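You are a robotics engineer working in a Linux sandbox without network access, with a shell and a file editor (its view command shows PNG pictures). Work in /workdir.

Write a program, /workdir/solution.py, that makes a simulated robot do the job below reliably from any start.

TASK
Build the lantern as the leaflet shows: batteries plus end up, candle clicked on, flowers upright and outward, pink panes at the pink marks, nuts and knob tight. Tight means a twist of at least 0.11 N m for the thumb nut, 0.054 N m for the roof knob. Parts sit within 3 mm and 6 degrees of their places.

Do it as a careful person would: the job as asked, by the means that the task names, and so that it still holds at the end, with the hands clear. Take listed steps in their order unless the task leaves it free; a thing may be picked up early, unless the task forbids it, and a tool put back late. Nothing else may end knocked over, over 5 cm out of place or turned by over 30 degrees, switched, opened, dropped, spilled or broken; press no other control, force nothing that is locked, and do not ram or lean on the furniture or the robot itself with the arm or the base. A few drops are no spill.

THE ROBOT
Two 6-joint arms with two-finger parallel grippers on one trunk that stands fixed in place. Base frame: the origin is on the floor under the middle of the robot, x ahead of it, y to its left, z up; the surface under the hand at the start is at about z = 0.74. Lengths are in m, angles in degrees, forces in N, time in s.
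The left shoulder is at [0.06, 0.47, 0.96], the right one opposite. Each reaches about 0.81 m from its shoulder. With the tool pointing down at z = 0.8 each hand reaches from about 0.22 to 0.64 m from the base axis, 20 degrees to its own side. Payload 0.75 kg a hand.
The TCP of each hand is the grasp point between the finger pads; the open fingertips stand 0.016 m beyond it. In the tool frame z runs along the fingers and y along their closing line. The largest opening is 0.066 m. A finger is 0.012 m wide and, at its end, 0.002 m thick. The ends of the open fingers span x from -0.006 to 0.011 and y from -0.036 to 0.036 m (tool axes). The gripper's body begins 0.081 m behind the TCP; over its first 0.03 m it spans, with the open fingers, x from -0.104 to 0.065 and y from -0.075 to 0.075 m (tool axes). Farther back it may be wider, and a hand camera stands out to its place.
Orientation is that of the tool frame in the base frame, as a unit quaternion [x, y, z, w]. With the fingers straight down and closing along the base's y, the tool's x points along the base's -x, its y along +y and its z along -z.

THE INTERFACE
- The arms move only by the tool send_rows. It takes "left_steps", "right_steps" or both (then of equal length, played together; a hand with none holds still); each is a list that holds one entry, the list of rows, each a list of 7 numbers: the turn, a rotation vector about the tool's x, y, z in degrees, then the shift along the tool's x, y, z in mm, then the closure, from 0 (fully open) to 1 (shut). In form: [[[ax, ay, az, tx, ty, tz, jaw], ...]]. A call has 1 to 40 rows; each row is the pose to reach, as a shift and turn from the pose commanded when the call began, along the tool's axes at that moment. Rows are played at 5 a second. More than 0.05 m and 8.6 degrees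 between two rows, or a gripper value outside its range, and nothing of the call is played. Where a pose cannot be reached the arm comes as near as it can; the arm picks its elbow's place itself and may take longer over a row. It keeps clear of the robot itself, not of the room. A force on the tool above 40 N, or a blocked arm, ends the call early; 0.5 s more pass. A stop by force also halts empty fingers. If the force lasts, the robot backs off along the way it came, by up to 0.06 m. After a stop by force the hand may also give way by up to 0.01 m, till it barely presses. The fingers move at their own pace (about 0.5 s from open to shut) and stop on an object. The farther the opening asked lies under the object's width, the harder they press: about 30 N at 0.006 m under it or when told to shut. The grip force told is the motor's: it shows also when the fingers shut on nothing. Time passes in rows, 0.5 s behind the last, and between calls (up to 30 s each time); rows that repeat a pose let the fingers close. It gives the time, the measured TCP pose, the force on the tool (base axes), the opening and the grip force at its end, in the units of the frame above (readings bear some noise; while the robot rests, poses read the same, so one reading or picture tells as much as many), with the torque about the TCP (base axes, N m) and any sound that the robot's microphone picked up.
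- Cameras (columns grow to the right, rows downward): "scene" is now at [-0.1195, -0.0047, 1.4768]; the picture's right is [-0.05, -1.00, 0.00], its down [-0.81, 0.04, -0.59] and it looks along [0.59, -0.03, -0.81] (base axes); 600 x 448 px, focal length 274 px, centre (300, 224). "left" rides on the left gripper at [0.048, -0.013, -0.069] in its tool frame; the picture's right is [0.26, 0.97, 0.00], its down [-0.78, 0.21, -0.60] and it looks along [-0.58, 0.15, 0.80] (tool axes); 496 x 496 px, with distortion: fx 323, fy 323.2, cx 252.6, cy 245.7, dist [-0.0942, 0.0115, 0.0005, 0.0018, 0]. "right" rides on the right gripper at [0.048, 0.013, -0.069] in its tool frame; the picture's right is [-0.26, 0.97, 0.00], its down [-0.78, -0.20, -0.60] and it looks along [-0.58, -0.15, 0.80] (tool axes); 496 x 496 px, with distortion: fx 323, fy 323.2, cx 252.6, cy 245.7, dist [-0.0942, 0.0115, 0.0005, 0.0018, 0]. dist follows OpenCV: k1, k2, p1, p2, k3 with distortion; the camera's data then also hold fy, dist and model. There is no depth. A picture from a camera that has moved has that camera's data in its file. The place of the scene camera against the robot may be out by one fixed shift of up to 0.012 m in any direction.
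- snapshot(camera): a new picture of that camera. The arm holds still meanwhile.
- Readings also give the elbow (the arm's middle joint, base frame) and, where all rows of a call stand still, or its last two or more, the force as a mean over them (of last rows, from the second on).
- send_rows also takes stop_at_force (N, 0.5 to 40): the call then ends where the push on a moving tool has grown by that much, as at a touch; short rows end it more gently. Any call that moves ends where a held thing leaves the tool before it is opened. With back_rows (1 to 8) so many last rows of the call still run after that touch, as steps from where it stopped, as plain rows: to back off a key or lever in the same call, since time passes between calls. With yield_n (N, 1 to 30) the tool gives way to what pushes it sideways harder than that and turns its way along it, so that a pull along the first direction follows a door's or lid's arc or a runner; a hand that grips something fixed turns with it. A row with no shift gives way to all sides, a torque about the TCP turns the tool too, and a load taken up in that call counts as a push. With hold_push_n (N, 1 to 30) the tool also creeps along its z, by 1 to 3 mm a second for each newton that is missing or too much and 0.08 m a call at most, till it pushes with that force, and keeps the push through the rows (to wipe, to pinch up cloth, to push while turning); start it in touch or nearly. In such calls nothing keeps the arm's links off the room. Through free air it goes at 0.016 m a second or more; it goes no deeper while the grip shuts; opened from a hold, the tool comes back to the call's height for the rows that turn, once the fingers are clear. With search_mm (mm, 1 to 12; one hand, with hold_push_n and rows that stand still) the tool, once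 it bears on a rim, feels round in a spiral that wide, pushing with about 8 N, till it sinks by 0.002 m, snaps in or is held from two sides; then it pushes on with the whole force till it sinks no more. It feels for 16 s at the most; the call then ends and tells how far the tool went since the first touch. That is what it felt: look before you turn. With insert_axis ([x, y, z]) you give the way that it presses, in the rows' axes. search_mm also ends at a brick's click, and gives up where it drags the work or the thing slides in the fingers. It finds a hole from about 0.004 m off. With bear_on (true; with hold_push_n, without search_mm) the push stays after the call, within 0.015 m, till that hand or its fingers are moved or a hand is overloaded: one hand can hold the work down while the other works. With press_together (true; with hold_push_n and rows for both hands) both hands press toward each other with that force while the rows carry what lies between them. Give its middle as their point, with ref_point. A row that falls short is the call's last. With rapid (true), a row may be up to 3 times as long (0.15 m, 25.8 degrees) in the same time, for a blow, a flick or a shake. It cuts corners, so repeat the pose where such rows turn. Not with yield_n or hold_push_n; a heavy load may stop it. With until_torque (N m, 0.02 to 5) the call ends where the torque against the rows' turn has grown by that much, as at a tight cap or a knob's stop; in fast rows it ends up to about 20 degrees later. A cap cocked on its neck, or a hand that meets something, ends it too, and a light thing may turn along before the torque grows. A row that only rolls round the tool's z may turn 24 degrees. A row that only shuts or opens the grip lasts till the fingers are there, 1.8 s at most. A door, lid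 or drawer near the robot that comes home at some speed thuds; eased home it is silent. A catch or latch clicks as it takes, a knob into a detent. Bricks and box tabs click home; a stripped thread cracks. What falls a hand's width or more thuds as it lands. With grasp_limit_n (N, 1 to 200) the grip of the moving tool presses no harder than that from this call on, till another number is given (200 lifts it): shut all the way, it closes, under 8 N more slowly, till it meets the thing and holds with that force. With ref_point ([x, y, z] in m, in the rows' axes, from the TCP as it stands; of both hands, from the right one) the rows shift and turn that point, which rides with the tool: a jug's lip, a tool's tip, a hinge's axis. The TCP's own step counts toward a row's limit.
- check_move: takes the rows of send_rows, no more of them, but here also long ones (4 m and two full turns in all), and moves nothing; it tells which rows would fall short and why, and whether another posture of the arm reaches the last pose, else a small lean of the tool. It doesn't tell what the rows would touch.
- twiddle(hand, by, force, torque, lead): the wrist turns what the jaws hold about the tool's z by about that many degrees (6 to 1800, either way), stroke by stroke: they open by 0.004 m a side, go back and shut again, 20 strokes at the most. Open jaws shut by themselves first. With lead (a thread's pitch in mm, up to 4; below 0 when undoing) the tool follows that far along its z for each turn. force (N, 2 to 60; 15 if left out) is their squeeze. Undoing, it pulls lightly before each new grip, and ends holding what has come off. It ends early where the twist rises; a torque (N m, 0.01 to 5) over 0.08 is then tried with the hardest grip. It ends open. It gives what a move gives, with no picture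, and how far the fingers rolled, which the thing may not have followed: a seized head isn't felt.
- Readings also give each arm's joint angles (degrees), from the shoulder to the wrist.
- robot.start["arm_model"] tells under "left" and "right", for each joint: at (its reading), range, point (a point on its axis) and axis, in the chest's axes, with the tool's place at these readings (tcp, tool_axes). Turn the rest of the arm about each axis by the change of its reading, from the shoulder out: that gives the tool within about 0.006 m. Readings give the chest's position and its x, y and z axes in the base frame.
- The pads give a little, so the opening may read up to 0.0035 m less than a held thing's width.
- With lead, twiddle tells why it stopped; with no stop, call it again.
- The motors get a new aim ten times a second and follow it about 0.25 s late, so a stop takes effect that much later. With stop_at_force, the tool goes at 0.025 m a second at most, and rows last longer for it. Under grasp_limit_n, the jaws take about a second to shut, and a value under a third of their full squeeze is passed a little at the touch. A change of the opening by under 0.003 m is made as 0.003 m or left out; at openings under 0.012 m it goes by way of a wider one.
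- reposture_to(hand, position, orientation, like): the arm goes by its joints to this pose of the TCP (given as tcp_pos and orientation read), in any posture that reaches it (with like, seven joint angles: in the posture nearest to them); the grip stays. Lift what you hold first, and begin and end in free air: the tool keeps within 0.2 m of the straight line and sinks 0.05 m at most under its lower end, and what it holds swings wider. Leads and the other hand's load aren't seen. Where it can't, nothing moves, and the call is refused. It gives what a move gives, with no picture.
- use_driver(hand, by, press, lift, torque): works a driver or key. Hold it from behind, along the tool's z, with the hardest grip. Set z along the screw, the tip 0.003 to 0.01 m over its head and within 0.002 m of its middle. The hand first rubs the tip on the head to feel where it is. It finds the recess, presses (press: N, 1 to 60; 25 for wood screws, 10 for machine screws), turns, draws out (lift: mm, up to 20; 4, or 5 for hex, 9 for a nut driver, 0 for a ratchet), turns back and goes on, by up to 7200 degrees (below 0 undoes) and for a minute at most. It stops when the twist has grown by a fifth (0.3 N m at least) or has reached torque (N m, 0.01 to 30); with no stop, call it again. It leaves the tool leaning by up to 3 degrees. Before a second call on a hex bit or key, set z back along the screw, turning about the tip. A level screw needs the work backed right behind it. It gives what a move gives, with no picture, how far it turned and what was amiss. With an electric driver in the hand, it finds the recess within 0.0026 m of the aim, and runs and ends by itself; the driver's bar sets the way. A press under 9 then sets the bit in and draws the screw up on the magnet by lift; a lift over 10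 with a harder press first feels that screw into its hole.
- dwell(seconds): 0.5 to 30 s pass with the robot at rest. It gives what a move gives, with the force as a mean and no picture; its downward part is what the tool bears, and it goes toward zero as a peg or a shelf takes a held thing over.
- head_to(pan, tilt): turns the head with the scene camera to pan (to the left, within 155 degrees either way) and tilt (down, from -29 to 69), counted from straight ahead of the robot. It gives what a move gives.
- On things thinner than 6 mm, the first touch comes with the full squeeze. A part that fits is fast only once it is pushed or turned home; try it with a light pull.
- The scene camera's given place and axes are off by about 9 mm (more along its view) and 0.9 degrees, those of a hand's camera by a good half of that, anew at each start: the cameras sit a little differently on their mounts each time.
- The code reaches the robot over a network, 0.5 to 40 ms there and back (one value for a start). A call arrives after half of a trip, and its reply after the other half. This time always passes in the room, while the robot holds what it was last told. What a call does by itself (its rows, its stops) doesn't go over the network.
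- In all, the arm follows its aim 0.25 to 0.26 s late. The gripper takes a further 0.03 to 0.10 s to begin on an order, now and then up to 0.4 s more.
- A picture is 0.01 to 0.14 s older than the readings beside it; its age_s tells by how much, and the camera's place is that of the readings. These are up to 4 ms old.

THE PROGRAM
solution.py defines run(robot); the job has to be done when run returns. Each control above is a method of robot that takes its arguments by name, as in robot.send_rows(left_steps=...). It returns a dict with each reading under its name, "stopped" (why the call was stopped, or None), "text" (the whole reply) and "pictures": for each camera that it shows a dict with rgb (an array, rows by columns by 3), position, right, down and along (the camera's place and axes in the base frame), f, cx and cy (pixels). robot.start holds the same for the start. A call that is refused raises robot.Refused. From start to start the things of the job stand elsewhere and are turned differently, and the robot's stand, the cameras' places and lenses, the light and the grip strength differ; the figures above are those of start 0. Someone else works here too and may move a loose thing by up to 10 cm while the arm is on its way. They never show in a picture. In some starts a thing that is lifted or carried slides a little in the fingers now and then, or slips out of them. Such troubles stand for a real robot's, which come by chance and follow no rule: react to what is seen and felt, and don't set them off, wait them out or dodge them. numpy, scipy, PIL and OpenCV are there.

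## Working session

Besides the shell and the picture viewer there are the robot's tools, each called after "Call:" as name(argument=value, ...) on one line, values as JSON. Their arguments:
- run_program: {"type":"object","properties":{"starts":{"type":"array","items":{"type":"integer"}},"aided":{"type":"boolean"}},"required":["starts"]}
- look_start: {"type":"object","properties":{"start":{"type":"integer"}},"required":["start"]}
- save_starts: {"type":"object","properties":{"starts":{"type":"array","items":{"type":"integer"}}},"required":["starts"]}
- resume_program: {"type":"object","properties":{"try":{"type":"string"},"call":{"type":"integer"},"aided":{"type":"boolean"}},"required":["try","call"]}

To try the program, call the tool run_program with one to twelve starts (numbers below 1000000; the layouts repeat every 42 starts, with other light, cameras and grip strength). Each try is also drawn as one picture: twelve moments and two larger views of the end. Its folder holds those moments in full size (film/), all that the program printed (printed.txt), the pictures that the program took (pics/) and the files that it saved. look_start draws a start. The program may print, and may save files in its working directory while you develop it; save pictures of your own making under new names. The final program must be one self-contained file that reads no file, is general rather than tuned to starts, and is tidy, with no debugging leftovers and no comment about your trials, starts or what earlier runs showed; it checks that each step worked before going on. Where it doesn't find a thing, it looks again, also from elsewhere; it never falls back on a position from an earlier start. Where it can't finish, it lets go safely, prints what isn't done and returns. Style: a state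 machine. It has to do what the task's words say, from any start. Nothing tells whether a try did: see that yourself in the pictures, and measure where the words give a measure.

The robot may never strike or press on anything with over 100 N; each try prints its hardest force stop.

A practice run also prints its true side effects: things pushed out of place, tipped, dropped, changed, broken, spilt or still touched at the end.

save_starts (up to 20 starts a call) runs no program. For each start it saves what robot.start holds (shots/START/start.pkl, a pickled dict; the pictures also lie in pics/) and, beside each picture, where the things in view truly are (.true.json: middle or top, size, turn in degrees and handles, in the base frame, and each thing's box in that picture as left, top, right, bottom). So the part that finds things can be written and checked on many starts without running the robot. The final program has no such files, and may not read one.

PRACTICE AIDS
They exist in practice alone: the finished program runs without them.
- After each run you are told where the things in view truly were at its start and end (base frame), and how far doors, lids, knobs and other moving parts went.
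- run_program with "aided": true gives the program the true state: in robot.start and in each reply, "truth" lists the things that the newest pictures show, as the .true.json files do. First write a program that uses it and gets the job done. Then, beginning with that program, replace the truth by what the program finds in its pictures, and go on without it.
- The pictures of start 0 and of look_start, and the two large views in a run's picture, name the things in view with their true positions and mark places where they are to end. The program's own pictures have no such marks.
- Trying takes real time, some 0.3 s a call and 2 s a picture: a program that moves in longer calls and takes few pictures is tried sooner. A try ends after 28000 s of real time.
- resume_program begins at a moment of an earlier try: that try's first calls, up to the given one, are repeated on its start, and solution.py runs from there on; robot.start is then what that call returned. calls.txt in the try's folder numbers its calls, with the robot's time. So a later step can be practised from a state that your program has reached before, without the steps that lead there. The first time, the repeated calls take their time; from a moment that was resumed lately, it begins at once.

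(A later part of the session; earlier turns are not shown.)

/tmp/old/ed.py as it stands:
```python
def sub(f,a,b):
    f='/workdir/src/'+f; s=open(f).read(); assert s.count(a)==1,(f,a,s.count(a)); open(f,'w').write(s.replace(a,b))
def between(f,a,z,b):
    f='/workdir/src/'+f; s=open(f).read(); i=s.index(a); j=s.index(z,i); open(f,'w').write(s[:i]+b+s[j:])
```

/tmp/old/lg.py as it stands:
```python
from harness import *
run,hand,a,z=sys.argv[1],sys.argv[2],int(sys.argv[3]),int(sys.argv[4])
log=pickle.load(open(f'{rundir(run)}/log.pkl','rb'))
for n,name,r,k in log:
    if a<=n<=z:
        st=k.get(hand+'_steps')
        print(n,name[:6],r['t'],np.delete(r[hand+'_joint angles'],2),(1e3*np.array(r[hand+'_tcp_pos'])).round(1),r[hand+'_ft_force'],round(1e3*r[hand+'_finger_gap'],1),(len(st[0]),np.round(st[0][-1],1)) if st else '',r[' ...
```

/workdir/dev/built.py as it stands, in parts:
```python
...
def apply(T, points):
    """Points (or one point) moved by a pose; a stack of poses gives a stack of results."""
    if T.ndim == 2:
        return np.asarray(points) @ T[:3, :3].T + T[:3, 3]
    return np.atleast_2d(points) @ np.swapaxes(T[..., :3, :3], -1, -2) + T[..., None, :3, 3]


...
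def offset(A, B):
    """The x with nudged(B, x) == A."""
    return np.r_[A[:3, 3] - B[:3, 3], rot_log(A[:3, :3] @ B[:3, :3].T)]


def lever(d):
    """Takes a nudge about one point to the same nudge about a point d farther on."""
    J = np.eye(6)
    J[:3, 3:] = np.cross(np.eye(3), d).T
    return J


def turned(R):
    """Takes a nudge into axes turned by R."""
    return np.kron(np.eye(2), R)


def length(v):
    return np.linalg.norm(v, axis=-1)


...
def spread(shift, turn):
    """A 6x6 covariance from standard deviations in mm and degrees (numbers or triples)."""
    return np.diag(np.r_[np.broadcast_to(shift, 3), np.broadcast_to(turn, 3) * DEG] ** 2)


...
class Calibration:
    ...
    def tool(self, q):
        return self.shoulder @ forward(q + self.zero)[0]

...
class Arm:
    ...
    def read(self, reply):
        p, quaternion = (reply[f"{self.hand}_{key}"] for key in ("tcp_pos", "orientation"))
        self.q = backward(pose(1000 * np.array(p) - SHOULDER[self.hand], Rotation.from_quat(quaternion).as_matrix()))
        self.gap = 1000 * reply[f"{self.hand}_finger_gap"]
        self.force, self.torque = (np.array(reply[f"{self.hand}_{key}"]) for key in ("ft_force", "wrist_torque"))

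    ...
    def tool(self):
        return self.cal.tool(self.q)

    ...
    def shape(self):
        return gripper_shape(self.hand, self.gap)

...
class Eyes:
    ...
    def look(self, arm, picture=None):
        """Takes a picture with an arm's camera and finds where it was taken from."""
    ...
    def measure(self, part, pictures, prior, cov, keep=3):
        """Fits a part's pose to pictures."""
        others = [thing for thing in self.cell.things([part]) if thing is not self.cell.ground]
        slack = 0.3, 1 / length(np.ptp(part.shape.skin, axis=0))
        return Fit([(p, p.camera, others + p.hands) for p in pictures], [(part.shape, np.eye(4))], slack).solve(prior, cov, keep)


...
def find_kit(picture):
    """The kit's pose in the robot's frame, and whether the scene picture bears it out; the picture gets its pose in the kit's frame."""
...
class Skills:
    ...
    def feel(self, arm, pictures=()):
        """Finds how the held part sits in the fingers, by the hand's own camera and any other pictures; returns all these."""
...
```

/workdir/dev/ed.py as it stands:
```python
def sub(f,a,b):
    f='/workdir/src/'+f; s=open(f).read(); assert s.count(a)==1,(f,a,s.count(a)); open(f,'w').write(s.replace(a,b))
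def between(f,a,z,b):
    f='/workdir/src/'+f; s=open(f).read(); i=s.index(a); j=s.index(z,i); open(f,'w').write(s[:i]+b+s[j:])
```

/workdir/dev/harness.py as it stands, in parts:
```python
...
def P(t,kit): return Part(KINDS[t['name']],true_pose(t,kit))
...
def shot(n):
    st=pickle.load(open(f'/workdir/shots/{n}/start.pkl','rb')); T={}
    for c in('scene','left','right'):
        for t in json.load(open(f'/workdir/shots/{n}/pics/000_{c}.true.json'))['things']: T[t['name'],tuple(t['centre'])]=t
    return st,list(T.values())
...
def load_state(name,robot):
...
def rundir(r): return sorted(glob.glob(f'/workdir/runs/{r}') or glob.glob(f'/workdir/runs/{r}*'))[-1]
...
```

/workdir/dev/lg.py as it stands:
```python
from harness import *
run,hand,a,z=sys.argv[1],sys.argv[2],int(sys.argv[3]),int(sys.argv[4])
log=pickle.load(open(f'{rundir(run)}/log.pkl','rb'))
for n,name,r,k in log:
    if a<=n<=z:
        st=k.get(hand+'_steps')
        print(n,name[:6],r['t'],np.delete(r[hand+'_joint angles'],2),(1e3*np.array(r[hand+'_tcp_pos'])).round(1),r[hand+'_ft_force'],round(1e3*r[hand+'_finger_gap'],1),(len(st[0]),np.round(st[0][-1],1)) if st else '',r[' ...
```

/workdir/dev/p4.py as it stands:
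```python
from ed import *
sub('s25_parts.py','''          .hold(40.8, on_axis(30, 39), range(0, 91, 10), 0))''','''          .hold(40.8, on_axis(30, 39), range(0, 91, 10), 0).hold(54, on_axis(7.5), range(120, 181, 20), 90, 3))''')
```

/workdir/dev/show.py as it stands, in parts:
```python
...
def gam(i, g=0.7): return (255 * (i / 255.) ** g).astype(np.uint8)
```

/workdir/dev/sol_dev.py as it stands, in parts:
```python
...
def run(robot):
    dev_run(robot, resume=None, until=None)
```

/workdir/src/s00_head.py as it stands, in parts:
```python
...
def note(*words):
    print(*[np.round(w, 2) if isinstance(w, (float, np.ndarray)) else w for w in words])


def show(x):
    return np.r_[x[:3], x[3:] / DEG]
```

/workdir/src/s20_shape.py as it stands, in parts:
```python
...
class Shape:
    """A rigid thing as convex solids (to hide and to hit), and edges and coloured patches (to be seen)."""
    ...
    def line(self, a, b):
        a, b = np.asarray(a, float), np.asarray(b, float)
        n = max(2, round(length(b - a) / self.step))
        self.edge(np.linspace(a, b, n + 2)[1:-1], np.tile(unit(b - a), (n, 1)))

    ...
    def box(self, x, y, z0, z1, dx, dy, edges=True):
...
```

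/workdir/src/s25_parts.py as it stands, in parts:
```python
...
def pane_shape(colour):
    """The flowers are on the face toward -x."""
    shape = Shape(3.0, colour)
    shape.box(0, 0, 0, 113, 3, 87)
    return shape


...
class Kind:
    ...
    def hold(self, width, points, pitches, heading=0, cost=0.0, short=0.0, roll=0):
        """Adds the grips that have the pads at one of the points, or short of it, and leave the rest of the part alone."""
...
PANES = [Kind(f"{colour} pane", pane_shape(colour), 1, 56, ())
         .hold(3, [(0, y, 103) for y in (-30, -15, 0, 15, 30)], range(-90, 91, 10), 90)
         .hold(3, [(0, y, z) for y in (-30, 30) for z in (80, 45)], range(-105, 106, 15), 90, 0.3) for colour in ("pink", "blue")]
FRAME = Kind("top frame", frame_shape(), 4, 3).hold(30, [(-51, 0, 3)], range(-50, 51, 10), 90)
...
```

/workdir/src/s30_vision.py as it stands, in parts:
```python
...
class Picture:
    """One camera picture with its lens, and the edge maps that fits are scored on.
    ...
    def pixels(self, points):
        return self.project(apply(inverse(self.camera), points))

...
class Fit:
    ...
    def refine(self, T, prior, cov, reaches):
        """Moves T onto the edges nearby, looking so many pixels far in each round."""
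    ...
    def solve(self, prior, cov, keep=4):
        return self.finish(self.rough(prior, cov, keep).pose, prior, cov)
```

```bash
cd /workdir/runs; sed -n '326,400p' 045_start146/printed.txt | sed -E "s/\[\{'r'.*//" | cut -c1-120 | grep -v "hover miss"; cd ../dev; python lg.py 045_start146 right 566 600 | cut -c1-120
```

```text
[538] choose 
  time 1159 cpu 70
[538] inspect blue pane
  seen [  73. -310.   56.] [('pane', 75, 94, 2, 3), ('pane', 75, 97, 2, 3)]
[547] plan blue pane
  chain 1.93 place right 24
[547] pick blue pane
  before grasp 0.72 59 [ 0.13  0.39  0.01 -0.52  0.06 -0.01]
  approach miss [ 1.57 -0.51  0.3 ]
  gap 1.9 of 3.0
  in hand [0.65] [-0.16 -0.13 -0.02 -0.08 -0.23  0.29] wide 
[562] plan blue pane
  chain 1.68 place right 24
[562] place blue pane
  in hand [0.54 0.58] [-1.67 -0.01 -0.52  0.06 -4.06 -0.3 ] wide 
Trouble: the right hand is held back by something
[574] recover blue pane
  in hand [0.64] [ 0.46 -0.03  0.34 -0.05 -5.97 -0.14] wide 
[577] plan blue pane
  chain 6.17 place right 24
[577] place blue pane
  in hand [0.52 0.57] [-0.58  0.1  -0.97 -0.04 -0.08  0.08] wide 
  entered [0.57 1.29 1.58]
  entered [0.37 1.   1.78]
  entered [-0.2  -1.53  1.77]
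  entered [0.56 0.75 1.94]
  in hand [0.58 0.58] [ 0.17  0.05  0.17  0.06 -0.75 -0.16] wide 
Trouble: the arm does not reach
[599] recover blue pane
  in hand [0.58] [ 0.41 -0.03  0.44 -0.06 -0.12  0.07] wide 
[602] plan blue pane
  chain 10.43 place right 24
[602] place blue pane
  in hand [0.53 0.6 ] [-0.51  0.01 -0.55 -0.    0.25  0.09] wide 
  entered [1.19 2.06 0.51]
  entered [ 0.13 -0.9   1.48]
  entered [0.31 0.04 1.87]
  entered [-0.27 -0.57  1.14]
  in hand [0.54 0.57] [ 0.   -0.    0.02 -0.09 -0.87  0.14] wide 
Trouble: the arm does not reach
[620] recover blue pane
  in hand [0.56] [-0.25 -0.05  0.12  0.03  0.01 -0.02] wide 
[623] plan blue pane
  chain 11.47 hand_over  24
[623] hand_over blue pane
  in hand [0.46 0.56] [ 2.02 -0.1  -1.02  0.01  1.43  0.09]  
  approach miss [-0.23 -0.12 -1.22]
  gap 1.9 of 3.0
  in hand [0.68 0.77] [-6.6   0.32 -3.57  0.16 -2.02  0.3 ] wide 
[639] plan blue pane
  chain 5.97 hand_over  24
[639] hand_over blue pane
  in hand [0.87 0.79] [-1.5  -0.14 -0.74 -0.07  0.4  -0.17] wide 
  approach miss [-0.47 -1.33  1.17]
  gap 1.9 of 3.0
  in hand [0.88 0.83] [ 0.19  0.03  0.73 -0.11  0.31 -0.05] wide 
[658] plan blue pane
  chain 1.63 place right 24
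[658] place blue pane
  in hand [0.76 0.83] [-0.81 -0.27  0.88 -0.08 -0.55 -0.68] wide 
  entered [ 0.44 -1.25 -7.61]
  entered [ 2.08 -1.73 -5.56]
  in hand [0.76 0.81] [-0.17 -0.01 -0.24 -0.01 -0.01 -0.19] wide 
  down 90.4 [ 0.05 -0.57 -2.44]
  down 72.8 [ 0.   -1.03 -0.86]
  down 55.2 [ 0.19 -0.76 -1.13]
  down 37.6 [ 0.38 -1.14 -2.11]
  down 20.0 [ 0.06 -1.18 -5.3 ]
567 send_r 958.7 [ 66.5  49.3  44.1 -68.4  66.6  86.6] [ 471.8   49.8 1020.2] [-4.0, -8.3, 0.0] 1.9  
571 send_r 961.6 [ 67.3  48.1  48.5 -72.3  66.4  91.5] [ 465.8   47.5 1017.4] [5.7, 13.0, 1.5] 1.9 (9, array([ -0.4,  -2
572 send_r 962.5 [ 67.7  47.7  49.8 -72.9  66.4  92.7] [ 461.8   47.6 1015.2] [6.9, 12.6, 1.8] 1.9 (2, array([ 0.3,  0.1
573 send_r 964.5 [ 68.6  47.8  51.2 -74.4  66.   93.5] [ 454.3   53.3 1009.9] [-1.4, 4.1, 7.9] 1.9 (7, array([ 0.2,  0.6
574 send_r 965.6 [ 68.6  47.8  51.4 -74.6  65.4  93.8] [ 454.2   55.1 1009.4] [-4.0, 0.6, 11.0] 1.9 (3, array([ 0.3, -0.
575 send_r 966.4 [ 68.6  47.8  51.4 -74.6  65.4  93.6] [ 453.8   55.2 1009.5] [1.7, 5.6, 2.7] 1.9 (1, array([ -1.9,  -1.
576 send_r 972.0 [ 68.6  51.7  21.  -64.9  74.8  67.3] [ 453.7   55.7 1126. ] [2.4, 4.6, 0.9] 1.9 (25, array([  -0.2,   
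579 send_r 975.0 [ 65.   51.9  33.1 -54.5  71.3  74. ] [ 472.6   49.1 1020.4] [0.5, 1.7, 2.8] 1.9 (10, array([  2.1,  13
581 send_r 976.7 [ 65.   51.9  33.1 -54.5  71.3  74. ] [ 472.7   49.1 1019.9] [0.1, 1.0, 2.5] 1.9  
585 send_r 980.2 [ 67.1  49.1  43.7 -63.5  68.   84.1] [ 460.2   51.4 1010.6] [6.6, 15.2, -0.1] 1.9 (12, array([ -1. ,  
586 send_r 981.8 [ 66.5  49.1  42.5 -63.2  67.7  83.1] [ 466.    50.7 1017.9] [-6.5, -12.7, -3.1] 1.9 (5, array([ 0.3,  
587 send_r 983.1 [ 66.5  49.   44.2 -63.5  67.5  84. ] [ 465.3   48.2 1008.7] [6.8, 16.3, -0.8] 1.9 (4, array([-0.4, -0.
588 send_r 984.7 [ 66.5  49.   43.5 -63.3  67.4  83.4] [ 465.2   49.8 1012.9] [-3.2, -8.8, -1.6] 1.9 (5, array([ 0.4,  0
589 send_r 986.6 [ 66.8  49.   45.9 -64.8  66.8  86.3] [ 463.6   49.2 1001.4] [0.1, 2.0, 3.8] 1.9 (7, array([ 0.2,  0.2,
590 send_r 987.6 [ 66.8  49.1  45.5 -64.3  66.8  86.1] [ 463.1   50.  1002.1] [-4.6, -11.5, -1.6] 1.9 (2, array([-0.2, -
591 send_r 988.5 [ 66.7  49.2  45.  -64.2  66.8  85.5] [ 463.7   50.7 1003.3] [-5.4, -11.7, -1.3] 1.9 (2, array([-0.1, -
592 send_r 989.9 [ 66.7  48.8  46.  -64.4  66.4  86.1] [ 463.7   49.9 1001.7] [5.9, 15.1, 1.5] 1.9 (4, array([-0.2, -0.2
593 send_r 992.2 [ 67.   48.8  47.1 -66.1  65.8  87.4] [ 462.4   51.4 1000.3] [-0.4, 6.7, 8.5] 1.9 (9, array([ 0.7,  0.4
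594 send_r 993.9 [ 66.9  48.6  47.2 -65.9  65.9  87.7] [ 462.7   50.3 1000.4] [3.4, 12.2, 3.1] 1.9 (6, array([ -0.6,  -0
595 send_r 995.3 [ 66.8  47.8  48.8 -66.   65.7  88.7] [ 462.4   47.1 1000.3] [4.1, 12.8, 3.2] 1.9 (4, array([ 0. ,  0. 
596 send_r 997.2 [ 66.8  48.7  47.  -65.6  66.   87.6] [ 463.2   49.9 1000.5] [-5.1, -10.5, 2.2] 1.9 (7, array([ 0.5,  0
597 send_r 999.8 [ 65.   51.7  34.1 -54.8  70.5  74.9] [ 472.5   50.1 1018. ] [-7.4, -13.5, -2.4] 1.9 (10, array([ -0.1,
600 send_r 1001.0 [ 65.   51.7  34.2 -54.7  70.7  74.9] [ 472.5   49.5 1016.5] [4.8, 10.0, 1.9] 1.9 (1, array([-0.6, -0.
```

```bash
cd /workdir/dev; cat > t_p.py <<'EOF'
import re,glob,os
for d in sorted(glob.glob('/workdir/runs/04[45]_start*')):
    txt=open(d+'/printed.txt').read(); run=os.path.basename(d)
    a=txt.find('advance corner post',txt.rfind('advance corner post')-5)
    segs=re.split(r'advance (?:pink|blue) pane',txt[a:])[:-1]
    print(run,int(run.split('start')[1])%42,[(len(re.findall('  entered',s)),re.findall(r'place \w+ pane\n  in hand \[([^\]]*)\]',s)[:1],re.findall(r'place (left|right) ',s)[-1][0]) for s in segs])
EOF
python t_p.py; ls ../runs/045_start140/ | grep -E "^(fit|look)06[4-7]"
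```

```text
044_start101 17 [(2, ['0.57 0.77'], 'r'), (2, ['0.8  0.73'], 'r'), (10, ['0.66 0.8 '], 'r'), (2, ['0.77 0.82'], 'r')]
044_start107 23 [(2, ['0.81 0.78'], 'r'), (2, ['0.58 0.71'], 'r'), (2, ['0.65 0.82'], 'r'), (2, ['0.69 0.83'], 'r')]
044_start110 26 [(2, ['0.85 0.77'], 'r'), (2, ['0.6  0.69'], 'r'), (2, ['0.69 0.76'], 'r'), (2, ['0.61 0.5 '], 'r')]
044_start114 30 [(2, ['0.83 0.69'], 'l'), (2, ['0.77 0.82'], 'r'), (2, ['0.82 0.83'], 'r'), (2, ['0.73 0.8 '], 'r')]
044_start119 35 [(2, ['0.82 0.87'], 'l'), (2, ['0.76 0.8 '], 'r'), (2, ['0.72 0.82'], 'r'), (2, ['0.25 0.84'], 'r')]
044_start122 38 [(2, ['0.82 0.76'], 'l'), (2, ['0.73 0.8 '], 'r'), (2, ['0.73 0.79'], 'r'), (2, ['0.69 0.82'], 'r')]
044_start123 39 [(3, ['0.78 0.72'], 'l'), (2, ['0.72 0.75'], 'r'), (2, ['0.79 0.76'], 'r'), (2, ['0.77 0.77'], 'r')]
044_start86 2 [(2, ['0.78 0.78'], 'l'), (2, ['0.76 0.82'], 'r'), (2, ['0.67 0.75'], 'r'), (2, ['0.75 0.74'], 'r')]
044_start89 5 [(2, ['0.85 0.69'], 'l'), (2, ['0.74 0.78'], 'r'), (2, ['0.65 0.83'], 'r'), (8, ['0.75 0.82'], 'r')]
044_start92 8 [(2, ['0.58 0.75'], 'r'), (2, ['0.68 0.8 '], 'r'), (2, ['0.68 0.78'], 'r'), (3, ['0.68 0.83'], 'r')]
044_start96 12 [(2, ['0.85 0.67'], 'l'), (2, ['0.69 0.77'], 'r'), (2, ['0.77 0.75'], 'r'), (2, ['0.65 0.75'], 'r')]
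044_start98 14 [(2, ['0.81 0.8 '], 'r'), (2, ['0.82 0.7 '], 'r'), (2, ['0.72 0.8 '], 'r'), (2, ['0.8  0.84'], 'r')]
045_start126 0 [(2, ['0.7  0.89'], 'l'), (2, ['0.78 0.73'], 'r'), (2, ['0.65 0.85'], 'r'), (2, ['0.76 0.85'], 'r')]
045_start132 6 [(2, ['0.85 0.86'], 'l'), (2, ['0.78 0.84'], 'r'), (2, ['0.74 0.78'], 'r'), (2, ['0.71 0.81'], 'r')]
045_start136 10 [(2, ['0.86 0.83'], 'l'), (2, ['0.6  0.78'], 'r'), (2, ['0.71 0.8 '], 'r'), (2, ['0.71 0.78'], 'r')]
045_start137 11 [(2, ['0.82 0.8 '], 'l'), (2, ['0.81 0.82'], 'r'), (2, ['0.79 0.84'], 'r'), (2, ['0.81 0.76'], 'r')]
045_start139 13 [(2, ['0.83 0.74'], 'l'), (2, ['0.74 0.81'], 'r'), (2, ['0.62 0.79'], 'r'), (9, ['0.73 0.81'], 'r')]
045_start140 14 [(2, ['0.7  0.82'], 'r'), (2, ['0.75 0.78'], 'r'), (37, ['0.54 0.63'], 'r'), (2, ['0.75 0.79'], 'r')]
045_start143 17 [(2, ['0.82 0.65'], 'l'), (2, ['0.7  0.74'], 'r'), (2, ['0.79 0.69'], 'r'), (2, ['0.61 0.69'], 'r')]
045_start144 18 [(2, ['0.62 0.85'], 'r'), (2, ['0.7  0.82'], 'r'), (2, ['0.63 0.8 '], 'r'), (2, ['0.64 0.85'], 'r')]
045_start145 19 [(2, ['0.47 0.82'], 'r'), (2, ['0.6  0.78'], 'r'), (2, ['0.49 0.8 '], 'r'), (2, ['0.67 0.81'], 'r')]
045_start146 20 [(2, ['0.82 0.67'], 'l'), (2, ['0.77 0.8 '], 'r'), (10, ['0.54 0.58'], 'r'), (2, ['0.7  0.73'], 'r')]
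045_start161 35 [(2, ['0.88 0.69'], 'l'), (2, ['0.7  0.77'], 'r'), (2, ['0.77 0.83'], 'r'), (2, ['0.72 0.82'], 'r')]
045_start164 38 [(2, ['0.79 0.78'], 'l'), (2, ['0.78 0.82'], 'r'), (2, ['0.77 0.82'], 'r'), (2, ['0.72 0.85'], 'r')]
fit0640_120.jpg
fit0648_121.jpg
fit0659_122.jpg
fit0674_123.jpg
look0640r.pkl
look0646l.pkl
look0648r.pkl
look0658l.pkl
look0659r.pkl
look0673l.pkl
look0674r.pkl
```

```bash
cd /workdir/runs; python - <<'EOF'
import cv2,numpy as np,glob
ims=[cv2.imread(f) for f in ['045_start140/fit0648_121.jpg','045_start140/fit0659_122.jpg']+sorted(glob.glob('045_start146/fit05[67]*'))[1:3]]
ims=[np.pad(i,((0,0),(0,800-i.shape[1]),(0,0))) for i in ims]
cv2.imwrite('/workdir/v/p.png',np.vstack([np.hstack(ims[:2]),np.hstack(ims[2:])]))
EOF
```

```text
(no output)
```

View /workdir/v/p.png

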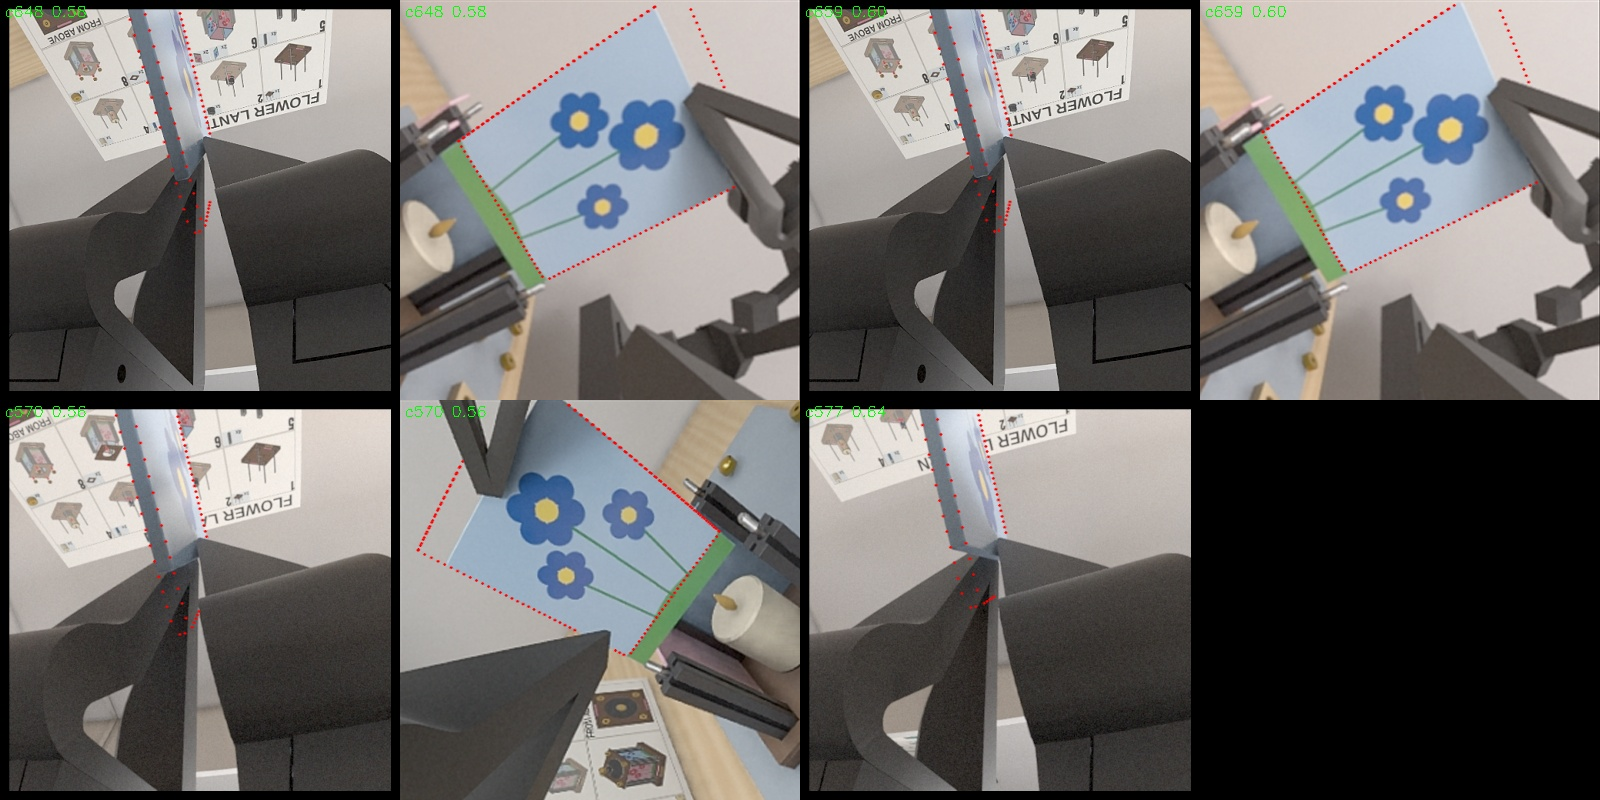

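```bash
cd /workdir/dev; cat > t_feel.py <<'EOF'
from harness import *
import os,re
from multiprocessing import Pool
def cases(d):
    fs=sorted(glob.glob(d+'/look*.pkl')); last=None
    for f in fs:
        eyes,arm,dd=load_state(f,None)
        if not arm.held and not arm.partner.held: last=None; continue
        dd['rgb']=cv2.imdecode(dd['rgb'],1); p=eyes.look(arm,Picture(dd))
        if arm.held:
            side=last[0] if last and np.abs(last[1]-arm.q).max()<.003 else None
            yield int(os.path.basename(f)[4:8]),eyes,arm,[p]+[side]*bool(side)
            last=None
        else: last=(p,arm.partner.q.copy())
def one(d):
    out=[]
    for n,eyes,arm,ps in cases(d):
        if len(sys.argv)>1 and sys.argv[1] not in arm.held.kind.name: continue
        prior=arm.tool@arm.grip; J=lever(prior[:3,3]-apply(arm.tool,PAD))@turned(arm.tool[:3,:3]); ms=[]; t=time.process_time()
        for slide,swing,keep in ((2,4,3),(6,12,8)):
            ms.append(eyes.measure(arm.held,ps,prior,J@spread((slide,.6,slide),(1.5,swing,1.5))@J.T,keep))
        out.append((os.path.basename(d),n,arm.held.kind.name,ms[0].shares,ms[1].shares,ms[1].share-ms[0].share,show(np.linalg.solve(J,offset(ms[0].pose,prior))),show(np.linalg.solve(J,offset(ms[1].pose,prior))),time.process_time()-t))
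    return out
if __name__=='__main__':
    with Pool(os.cpu_count()) as P: res=sum(P.map(one,sorted(glob.glob('/workdir/runs/04[45]_start*'))),[])
    pickle.dump(res,open('/workdir/v/feel.pkl','wb'))
    print(len(res),np.mean([r[-1] for r in res]))
    for r in res:
        if r[5]>0.03 and length(r[6][:3]-r[7][:3])+length(r[6][3:]-r[7][3:])/2>2: print(r[0][4:],r[1],r[2][-6:],r[3],r[4],round(r[5],2),r[6][[0,2,4]],r[7][[0,2,4]])
EOF
cat > t_band.py <<'EOF'
from t_feel import *
def make(h):
    s=Shape(3.0,'blue'); s.box(0,0,0,113,3,87); s.line((-1.5,-43.5,h),(-1.5,43.5,h)); return s
for run in ('045_start126','045_start137'):
  for n,eyes,arm,ps in cases(rundir(run)):
    if arm.held.kind in PANES and len(ps)>1:
        T=eyes.measure(arm.held,ps,arm.tool@arm.grip,spread(2,2)).pose
        sc=[Fit([(ps[1],ps[1].camera,[])],[(make(h),np.eye(4))],(.3,.007)).refine(T,T,spread(.5,.3),(2,1.6)).share for h in np.arange(6,18,.5)]
        print(n,arm.held.kind.name,np.arange(6,18,.5)[np.argmax(sc)],round(min(sc),2),round(max(sc),2))
EOF
nproc; python t_band.py
```

```text
2
530 pink pane 6.0 0.68 0.68
537 pink pane 14.5 0.55 0.64
546 pink pane 6.0 0.61 0.61
561 pink pane 6.0 0.6 0.6
599 blue pane 6.0 0.74 0.74
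612 blue pane 6.0 0.62 0.62
655 blue pane 12.0 0.67 0.77
665 blue pane 12.0 0.58 0.66
705 pink pane 12.0 0.55 0.61
717 pink pane 12.0 0.43 0.49
413 pink pane 7.5 0.66 0.68
420 pink pane 6.0 0.63 0.63
430 pink pane 6.0 0.72 0.72
442 pink pane 6.0 0.69 0.69
481 blue pane 6.0 0.82 0.82
490 blue pane 6.0 0.57 0.57
531 blue pane 12.0 0.64 0.73
541 blue pane 12.0 0.55 0.61
579 pink pane 12.0 0.49 0.58
593 pink pane 12.0 0.42 0.47
```

```bash
cd /workdir/dev; python - <<'EOF'
from ed import *
sub('s25_parts.py','''    """The flowers are on the face toward -x."""
    shape = Shape(3.0, colour)
    shape.box(0, 0, 0, 113, 3, 87)
''','''    """The flowers, and the band of grass under them, are on the face toward -x."""
    shape = Shape(3.0, colour)
    shape.box(0, 0, 0, 113, 3, 87)
    shape.line((-1.5, -43.5, 12), (-1.5, 43.5, 12))
''')
EOF
cat plantest.py; export OMP_NUM_THREADS=1 OPENBLAS_NUM_THREADS=1; time timeout 560 python t_feel.py pane
```

```text
from harness import *
import s80_job
def layout(n):
    st,T=shot(n); rb=Rb(); rb.start=st; rb.n=0; b=Builder(rb); cell=b.cell; kit=kit_of(T); sc=Picture(st['pictures']['scene']); find_kit(sc)
    cell.lay_out(pose(kit),find_leaflet(sc))
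    for a in cell.arms: a.q=a.aim=cell.rest_posture(a)
    for t in T:
        k=KINDS[t['name']]; p=next((p for p in cell.lost() if p.kind is k),None)
        if p:
            p.pose=true_pose(t,kit); c=np.array(t['centre'])*1e3-kit
            if 3<t['tilt']<60:
                h=np.pi if c[0]<-195 else 0 if c[0]>125 else np.sign(c[1])*np.pi/2; R=rot_z(h)@rot_y(t['tilt']*DEG)@rot_z(-h)@p.pose[:3,:3]; p.pose=pose(c-R[:,2]*t['size'][2]*500,R)
    return b
def hold(part,st):
    a=st.arm; a.partner.held=None if a.partner.held is part else a.partner.held
    a.held,a.width,a.gap,a.grip=part,st.width,st.width,inverse(st.tool)@st.part_pose
def simulate(b,last=99):
    cell=b.cell; out=[]; s80_job.note=lambda *a:None; state=b.choose; word=''; n=0
    while b.goals and n<last:
        t=time.time(); name=state.__name__
        try:
            if name=='choose':
                word=b.goal.kind.name[-4:]+':'
                if not b.candidates(): p=cell.loose(b.goal.kind)[0]; p.pose,p.built=b.goal.pose,True; b.advance(); continue
                state=state()
            elif name=='inspect': state=b.plan
            elif name=='plan':
                state=state()
                if state.__name__=='pick' and isinstance(b.goal,Goal): word+=f'{b.planner.chain[0]:.1f}'
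            elif name=='pick': hold(b.part,b.move); word+=b.move.arm.hand[0].upper()+(f'({b.move.cost:.0f})' if b.move.cost>4 else ''); state=b.plan
            elif name=='hand_over': hold(b.part,b.move[1]); word+='h'; state=b.plan
            elif name=='set_down':
                b.part.pose=b.move.part_pose; b.move.arm.held=None; word+=f's{b.part.middle.round().astype(int).tolist()}'.replace(' ',''); b.goal.done=True; state=b.plan
            elif name=='place':
                b.part.pose=b.goal.pose; b.part.built=b.goal.parent.kind is not STAND; b.move.arm.held=None; word+=(f'p({b.move.cost:.0f})' if b.move.cost>3.5 else '')+(f'd{b.goal.drop}' if b.goal.drop>24 else ''); state=b.advance
            elif name=='advance': out.append(word); n+=1; state=state()
        except Trouble as e:
            word+=f'FAIL{b.part.middle.round()}{e}'; out.append(word); n+=1
            for a in cell.arms: a.held=None
            if isinstance(b.goal,Goal): b.part.pose,b.part.built=b.goal.pose,True
            state=b.advance()
        if time.time()-t>6: word+=f'<{time.time()-t:.0f}s>'
    return out
if __name__=='__main__':
  for n in map(int,sys.argv[1:]):
    b=layout(n); t0=time.time(); out=simulate(b)
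    print(n,' '.join(out),f'{time.time()-t0:.0f}s',flush=True)
403 0.217442552516129
start107 445 e pane [0.75] [0.86] 0.11 [-2.76  2.84 -2.14] [-7.42  4.1  -6.62]
start110 452 e pane [0.51] [0.61] 0.09 [ 0.42  1.25 -1.7 ] [ -4.75  -1.2  -12.72]
start119 510 e pane [0.85] [0.89] 0.04 [-0.64  2.63  1.42] [-2.37  6.15  2.47]
start119 513 e pane [0.88] [0.91] 0.03 [-0.35  0.82 -0.08] [-1.52  3.45  0.84]
start123 449 k pane [0.59 0.51] [0.63 0.61] 0.07 [-1.15 -0.36 -2.95] [-4.61  3.05 -1.09]
start92 437 k pane [0.39 0.82] [0.54 0.76] 0.04 [ 3.25 -0.64 -0.36] [ 2.87 -2.58 -0.2 ]
start98 578 k pane [0.92 0.76] [0.96 0.8 ] 0.04 [ 0.58  3.49 -0.49] [ 0.98  5.32 -0.94]
start140 495 k pane [0.71 0.64] [0.82 0.88] 0.17 [-1.3   1.72 -3.35] [ 0.5  10.08 -4.72]
start140 648 e pane [0.54 0.53] [0.67 0.71] 0.16 [-1.73 -0.79 -0.11] [ 9.12  3.14 -0.13]
start140 659 e pane [0.56 0.54] [0.69 0.71] 0.15 [-0.12 -0.32 -0.96] [10.85  3.84 -1.04]
start140 674 e pane [0.59 0.52] [0.7 0.7] 0.15 [-0.21  0.51  1.57] [10.68  4.35  1.58]
start140 685 e pane [0.58 0.51] [0.71 0.66] 0.14 [-0.17 -0.11 -1.12] [10.75  3.96 -1.12]
start140 695 e pane [0.59 0.53] [0.72 0.7 ] 0.15 [-0.37  0.16  1.61] [10.88  3.97  1.54]
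start140 702 e pane [0.56 0.52] [0.62 0.68] 0.11 [-3.45 -0.14  3.24] [7.3  3.83 3.25]
start140 711 e pane [0.61 0.53] [0.77 0.71] 0.17 [-0.2  -0.48 -0.53] [10.73  3.55 -0.61]
start140 726 e pane [0.53 0.52] [0.67 0.66] 0.14 [-0.68  0.22  1.73] [10.59  3.98  1.68]
start140 735 e pane [0.6 0.5] [0.65 0.66] 0.1 [-0.1   0.11 -0.48] [11.15  3.98 -0.5 ]
start140 745 e pane [0.54 0.52] [0.72 0.68] 0.17 [-0.   -0.32  1.73] [11.29  3.18  1.67]
start140 752 e pane [0.61 0.48] [0.69 0.68] 0.14 [2.97 2.64 7.02] [5.96 3.59 7.01]
start144 476 k pane [0.83 0.8 ] [0.93 0.84] 0.07 [ 1.43  3.05 -1.51] [ 1.6   6.54 -1.58]
start146 570 e pane [0.54 0.49] [0.73 0.75] 0.22 [-1.71 -0.53 -4.05] [ 9.36  4.4  -4.08]
start146 577 e pane [0.64] [0.69] 0.05 [ 0.46  0.34 -5.97] [ 9.53  5.37 -6.51]
start146 584 e pane [0.52 0.48] [0.66 0.75] 0.2 [-0.58 -0.97 -0.07] [ 9.81  4.85 -0.25]
start146 599 e pane [0.58 0.49] [0.72 0.75] 0.2 [ 0.16  0.17 -0.75] [10.43  6.19 -0.92]
start146 609 e pane [0.53 0.51] [0.67 0.73] 0.18 [-0.51 -0.55  0.25] [9.71 5.46 0.12]
start146 620 e pane [0.54 0.48] [0.68 0.74] 0.2 [-0.13 -0.03 -0.85] [10.25  6.14 -1.11]
real	4m19.967s
user	7m40.328s
sys	0m4.525s
```

```bash
cd /workdir/dev; export OMP_NUM_THREADS=1 OPENBLAS_NUM_THREADS=1; sed -i "s/if len(sys.argv)>1 and sys.argv\[1\] not in arm.held.kind.name: continue/if len(sys.argv)>1 and (sys.argv[1].lstrip('-') in arm.held.kind.name)==(sys.argv[1][0]=='-'): continue/" t_feel.py; time timeout 575 python t_feel.py -pane
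```

```text
1111 0.20366681848874837
start101 408 r post [0.82 0.56] [0.86 0.64] 0.06 [-0.05  0.8  -0.13] [-1.19  0.83 -0.05]
start110 1569 f knob [0.56 0.45] [0.65 0.46] 0.05 [-1.06  0.13 -2.6 ] [-0.44  0.64 -0.48]
start122 329 r post [0.6  0.71] [0.77 0.75] 0.1 [-1.73 -0.48 -0.16] [-0.27 -0.26  0.03]
start123 312 r post [0.63] [0.67] 0.03 [ 0.06 -0.07 -0.24] [-4.45 -2.93  0.82]
start86 704 r post [0.57 0.26] [0.45 0.61] 0.11 [1.08 1.45 0.58] [ 12.83 -14.16   1.58]
start92 220 r post [0.7] [0.76] 0.07 [ 0.08  0.12 -0.29] [-2.41 -2.61 -1.23]
start96 441 r post [0.62] [0.67] 0.05 [-0.14  0.02 -0.1 ] [-5.17 -3.46  0.52]
start98 221 attery [0.7] [0.74] 0.04 [-0.54  0.03 -0.85] [-2.03  1.37  1.73]
start132 123 attery [0.67 0.48] [0.69 0.55] 0.05 [-0.   -0.84  0.91] [-1.81  0.16  4.18]
start136 309 r post [0.64] [0.73] 0.1 [ 0.26 -0.13 -0.44] [-4.54 -3.39  0.28]
start137 272 r post [0.62] [0.68] 0.06 [-0.65  0.18 -0.43] [-4.89 -2.91 -0.02]
start140 1299 mb nut [0.79 0.63] [0.79] 0.08 [-2.75  1.89  1.14] [ 0.87 -4.53  0.82]
start143 1279 mb nut [0.8  0.26] [0.8  0.76] 0.25 [-2.27  3.24  5.05] [-4.06  5.46  3.75]
start144 396 r post [0.66 0.82] [0.77 0.79] 0.04 [ 0.41  0.22 -1.31] [0.4  1.58 0.81]
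start145 1798 f knob [0.5  0.56] [0.7  0.42] 0.03 [-0.2   0.12  7.73] [-0.6   0.53  1.7 ]
start145 2462 f knob [0.35 0.44] [0.47 0.41] 0.04 [1.38 0.6  2.34] [2.15 0.59 6.65]
start145 2584 f knob [0.39 0.36] [0.48 0.39] 0.06 [1.15 0.47 1.9 ] [2.29 0.61 6.99]
start145 2601 f knob [0.39 0.4 ] [0.46 0.43] 0.05 [1.08 0.39 0.3 ] [2.33 0.23 6.66]
real	5m48.628s
user	10m5.066s
sys	0m3.337s
```

```bash
cd /workdir/dev; export OMP_NUM_THREADS=1 OPENBLAS_NUM_THREADS=1; python - <<'EOF'
from ed import *
between('s70_skills.py','''        best = None
        for slide, swing, keep''','''        if best.share > 0.35:''','''        near, far = (self.eyes.measure(arm.held, pictures, prior, J @ spread((slide, 0.6, slide), (1.5, swing, 1.5)) @ J.T, keep)
                     for slide, swing, keep in ((2, 4, 3), (6, 12, 8)))
        best = far if far.share > near.share + (0.04 if len(far.shares) > 1 or near.share < 0.48 else 0.11) else near
        note("  in hand", best.shares, show(np.linalg.solve(J, offset(best.pose, prior))), "wide" * (best is far), show(offset(self.cell.base.pose, np.eye(4)))[[0, 1, 5]])
''')
EOF
(python plantest.py 0 1 2 8 14 17 18 19 20 23 26 35 38 | grep -v leaflet > /workdir/v/plan_a.txt) &
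sleep 3; python - <<'EOF'
from ed import *
sub('s25_parts.py','''         .hold(3, [(0, y, 103) for y in (-30, -15, 0, 15, 30)], range(-90, 91, 10), 90)
         .hold(3, [(0, y, z) for y in (-30, 30) for z in (80, 45)], range(-105, 106, 15), 90, 0.3) for colour in ("pink", "blue")]''','''         .hold(3, [(0, y, 95) for y in (-26, -13, 0, 13, 26)], range(-90, 91, 10), 90)
         .hold(3, [(0, y, 103) for y in (-30, 0, 30)], range(-90, 91, 10), 90, 2)
         .hold(3, [(0, y, z) for y in (-26, 26) for z in (75, 45)], range(-105, 106, 15), 90, 0.3) for colour in ("pink", "blue")]''')
EOF
python plantest.py 0 1 2 8 14 17 18 19 20 23 26 35 38 | grep -v leaflet > /workdir/v/plan_b.txt; wait; for f in a b; do sed -E 's/^([0-9]+) .*(pane:[^ ]* pane:[^ ]* pane:[^ ]* pane:[^ ]*) rame.* ([0-9]+s)$/\1 \2 \3/' /workdir/v/plan_$f.txt; done
```

```text
0 pane:6.5Rh pane:0.6R pane:2.0R pane:0.5R 12s
1 pane:6.5Rh pane:0.6R pane:2.0R pane:0.5R 12s
2 pane:6.5Rh pane:0.6R pane:2.0R pane:0.5R 12s
8 pane:14.1Rhh pane:0.6R pane:1.7R pane:0.7R 10s
14 pane:14.1Rhh pane:0.6R pane:1.7R pane:0.7R 10s
17 pane:14.1Rhh pane:0.6R pane:1.7R pane:0.7R 10s
18 pane:14.1Rhh pane:0.6R pane:1.7R pane:0.7R 10s
19 pane:14.1Rhh pane:0.6R pane:1.7R pane:0.7R 10s
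20 pane:6.5Rh pane:0.6R pane:2.0R pane:0.5R 11s
23 pane:1.9R pane:0.5R pane:1.2R pane:0.4R 9s
26 pane:1.0R pane:0.3R pane:0.5R pane:0.4R 11s
35 pane:8.5Rh pane:1.2R pane:4.2R pane:1.0R 9s
38 pane:8.5Rh pane:1.2R pane:4.2R pane:1.0R 9s
0 pane:6.9Rh pane:0.7R pane:2.4R pane:0.6R 12s
1 pane:6.9Rh pane:0.7R pane:2.4R pane:0.6R 13s
2 pane:6.9Rh pane:0.7R pane:2.4R pane:0.6R 12s
8 pane:13.8Rhh pane:0.7R pane:1.8R pane:0.9R 10s
14 pane:13.8Rhh pane:0.7R pane:1.8R pane:0.9R 10s
17 pane:13.8Rhh pane:0.7R pane:1.8R pane:0.9R 10s
18 pane:13.8Rhh pane:0.7R pane:1.8R pane:0.9R 10s
19 pane:13.8Rhh pane:0.7R pane:1.8R pane:0.9R 10s
20 pane:6.9Rh pane:0.7R pane:2.4R pane:0.6R 12s
23 pane:1.8R pane:0.5R pane:1.5R pane:0.4R 10s
26 pane:1.0R pane:0.3R pane:0.6R pane:0.4R 12s
35 pane:8.3Rhd36 pane:1.3R pane:5.6Rp(5) pane:1.2R 11s
38 pane:8.3Rhd36 pane:1.3R pane:5.6Rp(5) pane:1.2R 10s
```

```bash
cd /workdir/dev; cat > t_pn.py <<'EOF'
from harness import *
ims=[]
for n in (15,16,21,25,27,28,29,32,34,36,37,19):
    st,T=shot(n); sc=Picture(st['pictures']['scene']); find_kit(sc)
    uv=sc.pixels(np.array([[20,-245,60.]]))[0]; r=52; s=3.6
    M=np.array([[s,0,r*s-s*uv[0]],[0,s,r*s-s*uv[1]]]); im=cv2.warpAffine(gam(sc.rgb,.7),M,(int(2*r*s),)*2,flags=cv2.INTER_CUBIC)
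    cv2.putText(im,str(n),(4,16),0,.6,(255,0,0),2); ims.append(im)
    print(n,[(t['name'][:4],int(t['yaw']),int(t['tilt'])) for t in T if 'pane' in t['name']])
cv2.imwrite('/workdir/v/p.png',np.vstack([np.hstack(ims[k:k+4]) for k in (0,4,8)])[...,::-1])
EOF
python t_pn.py
```

```text
15 [('pink', -90, 2), ('blue', -90, 2), ('pink', -90, 2), ('blue', -90, 2)]
16 [('pink', -90, 2), ('blue', -90, 2), ('pink', -90, 2), ('blue', -90, 2)]
21 [('pink', -90, 2), ('blue', -90, 2), ('pink', -90, 2), ('blue', -90, 2)]
25 [('pink', -90, 2), ('blue', -90, 2), ('pink', -90, 2), ('blue', -90, 2)]
27 [('pink', -90, 2), ('blue', -90, 2), ('pink', -90, 2), ('blue', -90, 2)]
28 [('pink', -90, 2), ('blue', -90, 2), ('pink', -90, 2), ('blue', -90, 2)]
29 [('pink', -90, 2), ('blue', -90, 2), ('pink', -90, 2), ('blue', -90, 2)]
32 [('pink', -90, 2), ('blue', -90, 2), ('pink', -90, 2), ('blue', -90, 2)]
34 [('pink', -90, 2), ('blue', -90, 2), ('pink', -90, 2), ('blue', -90, 2)]
36 [('pink', -90, 2), ('blue', -90, 2), ('pink', -90, 2), ('blue', -90, 2)]
37 [('pink', -90, 2), ('blue', -90, 2), ('pink', -90, 2), ('blue', -90, 2)]
19 [('pink', -90, 2), ('blue', -90, 2), ('pink', -90, 2), ('blue', -90, 2)]
```

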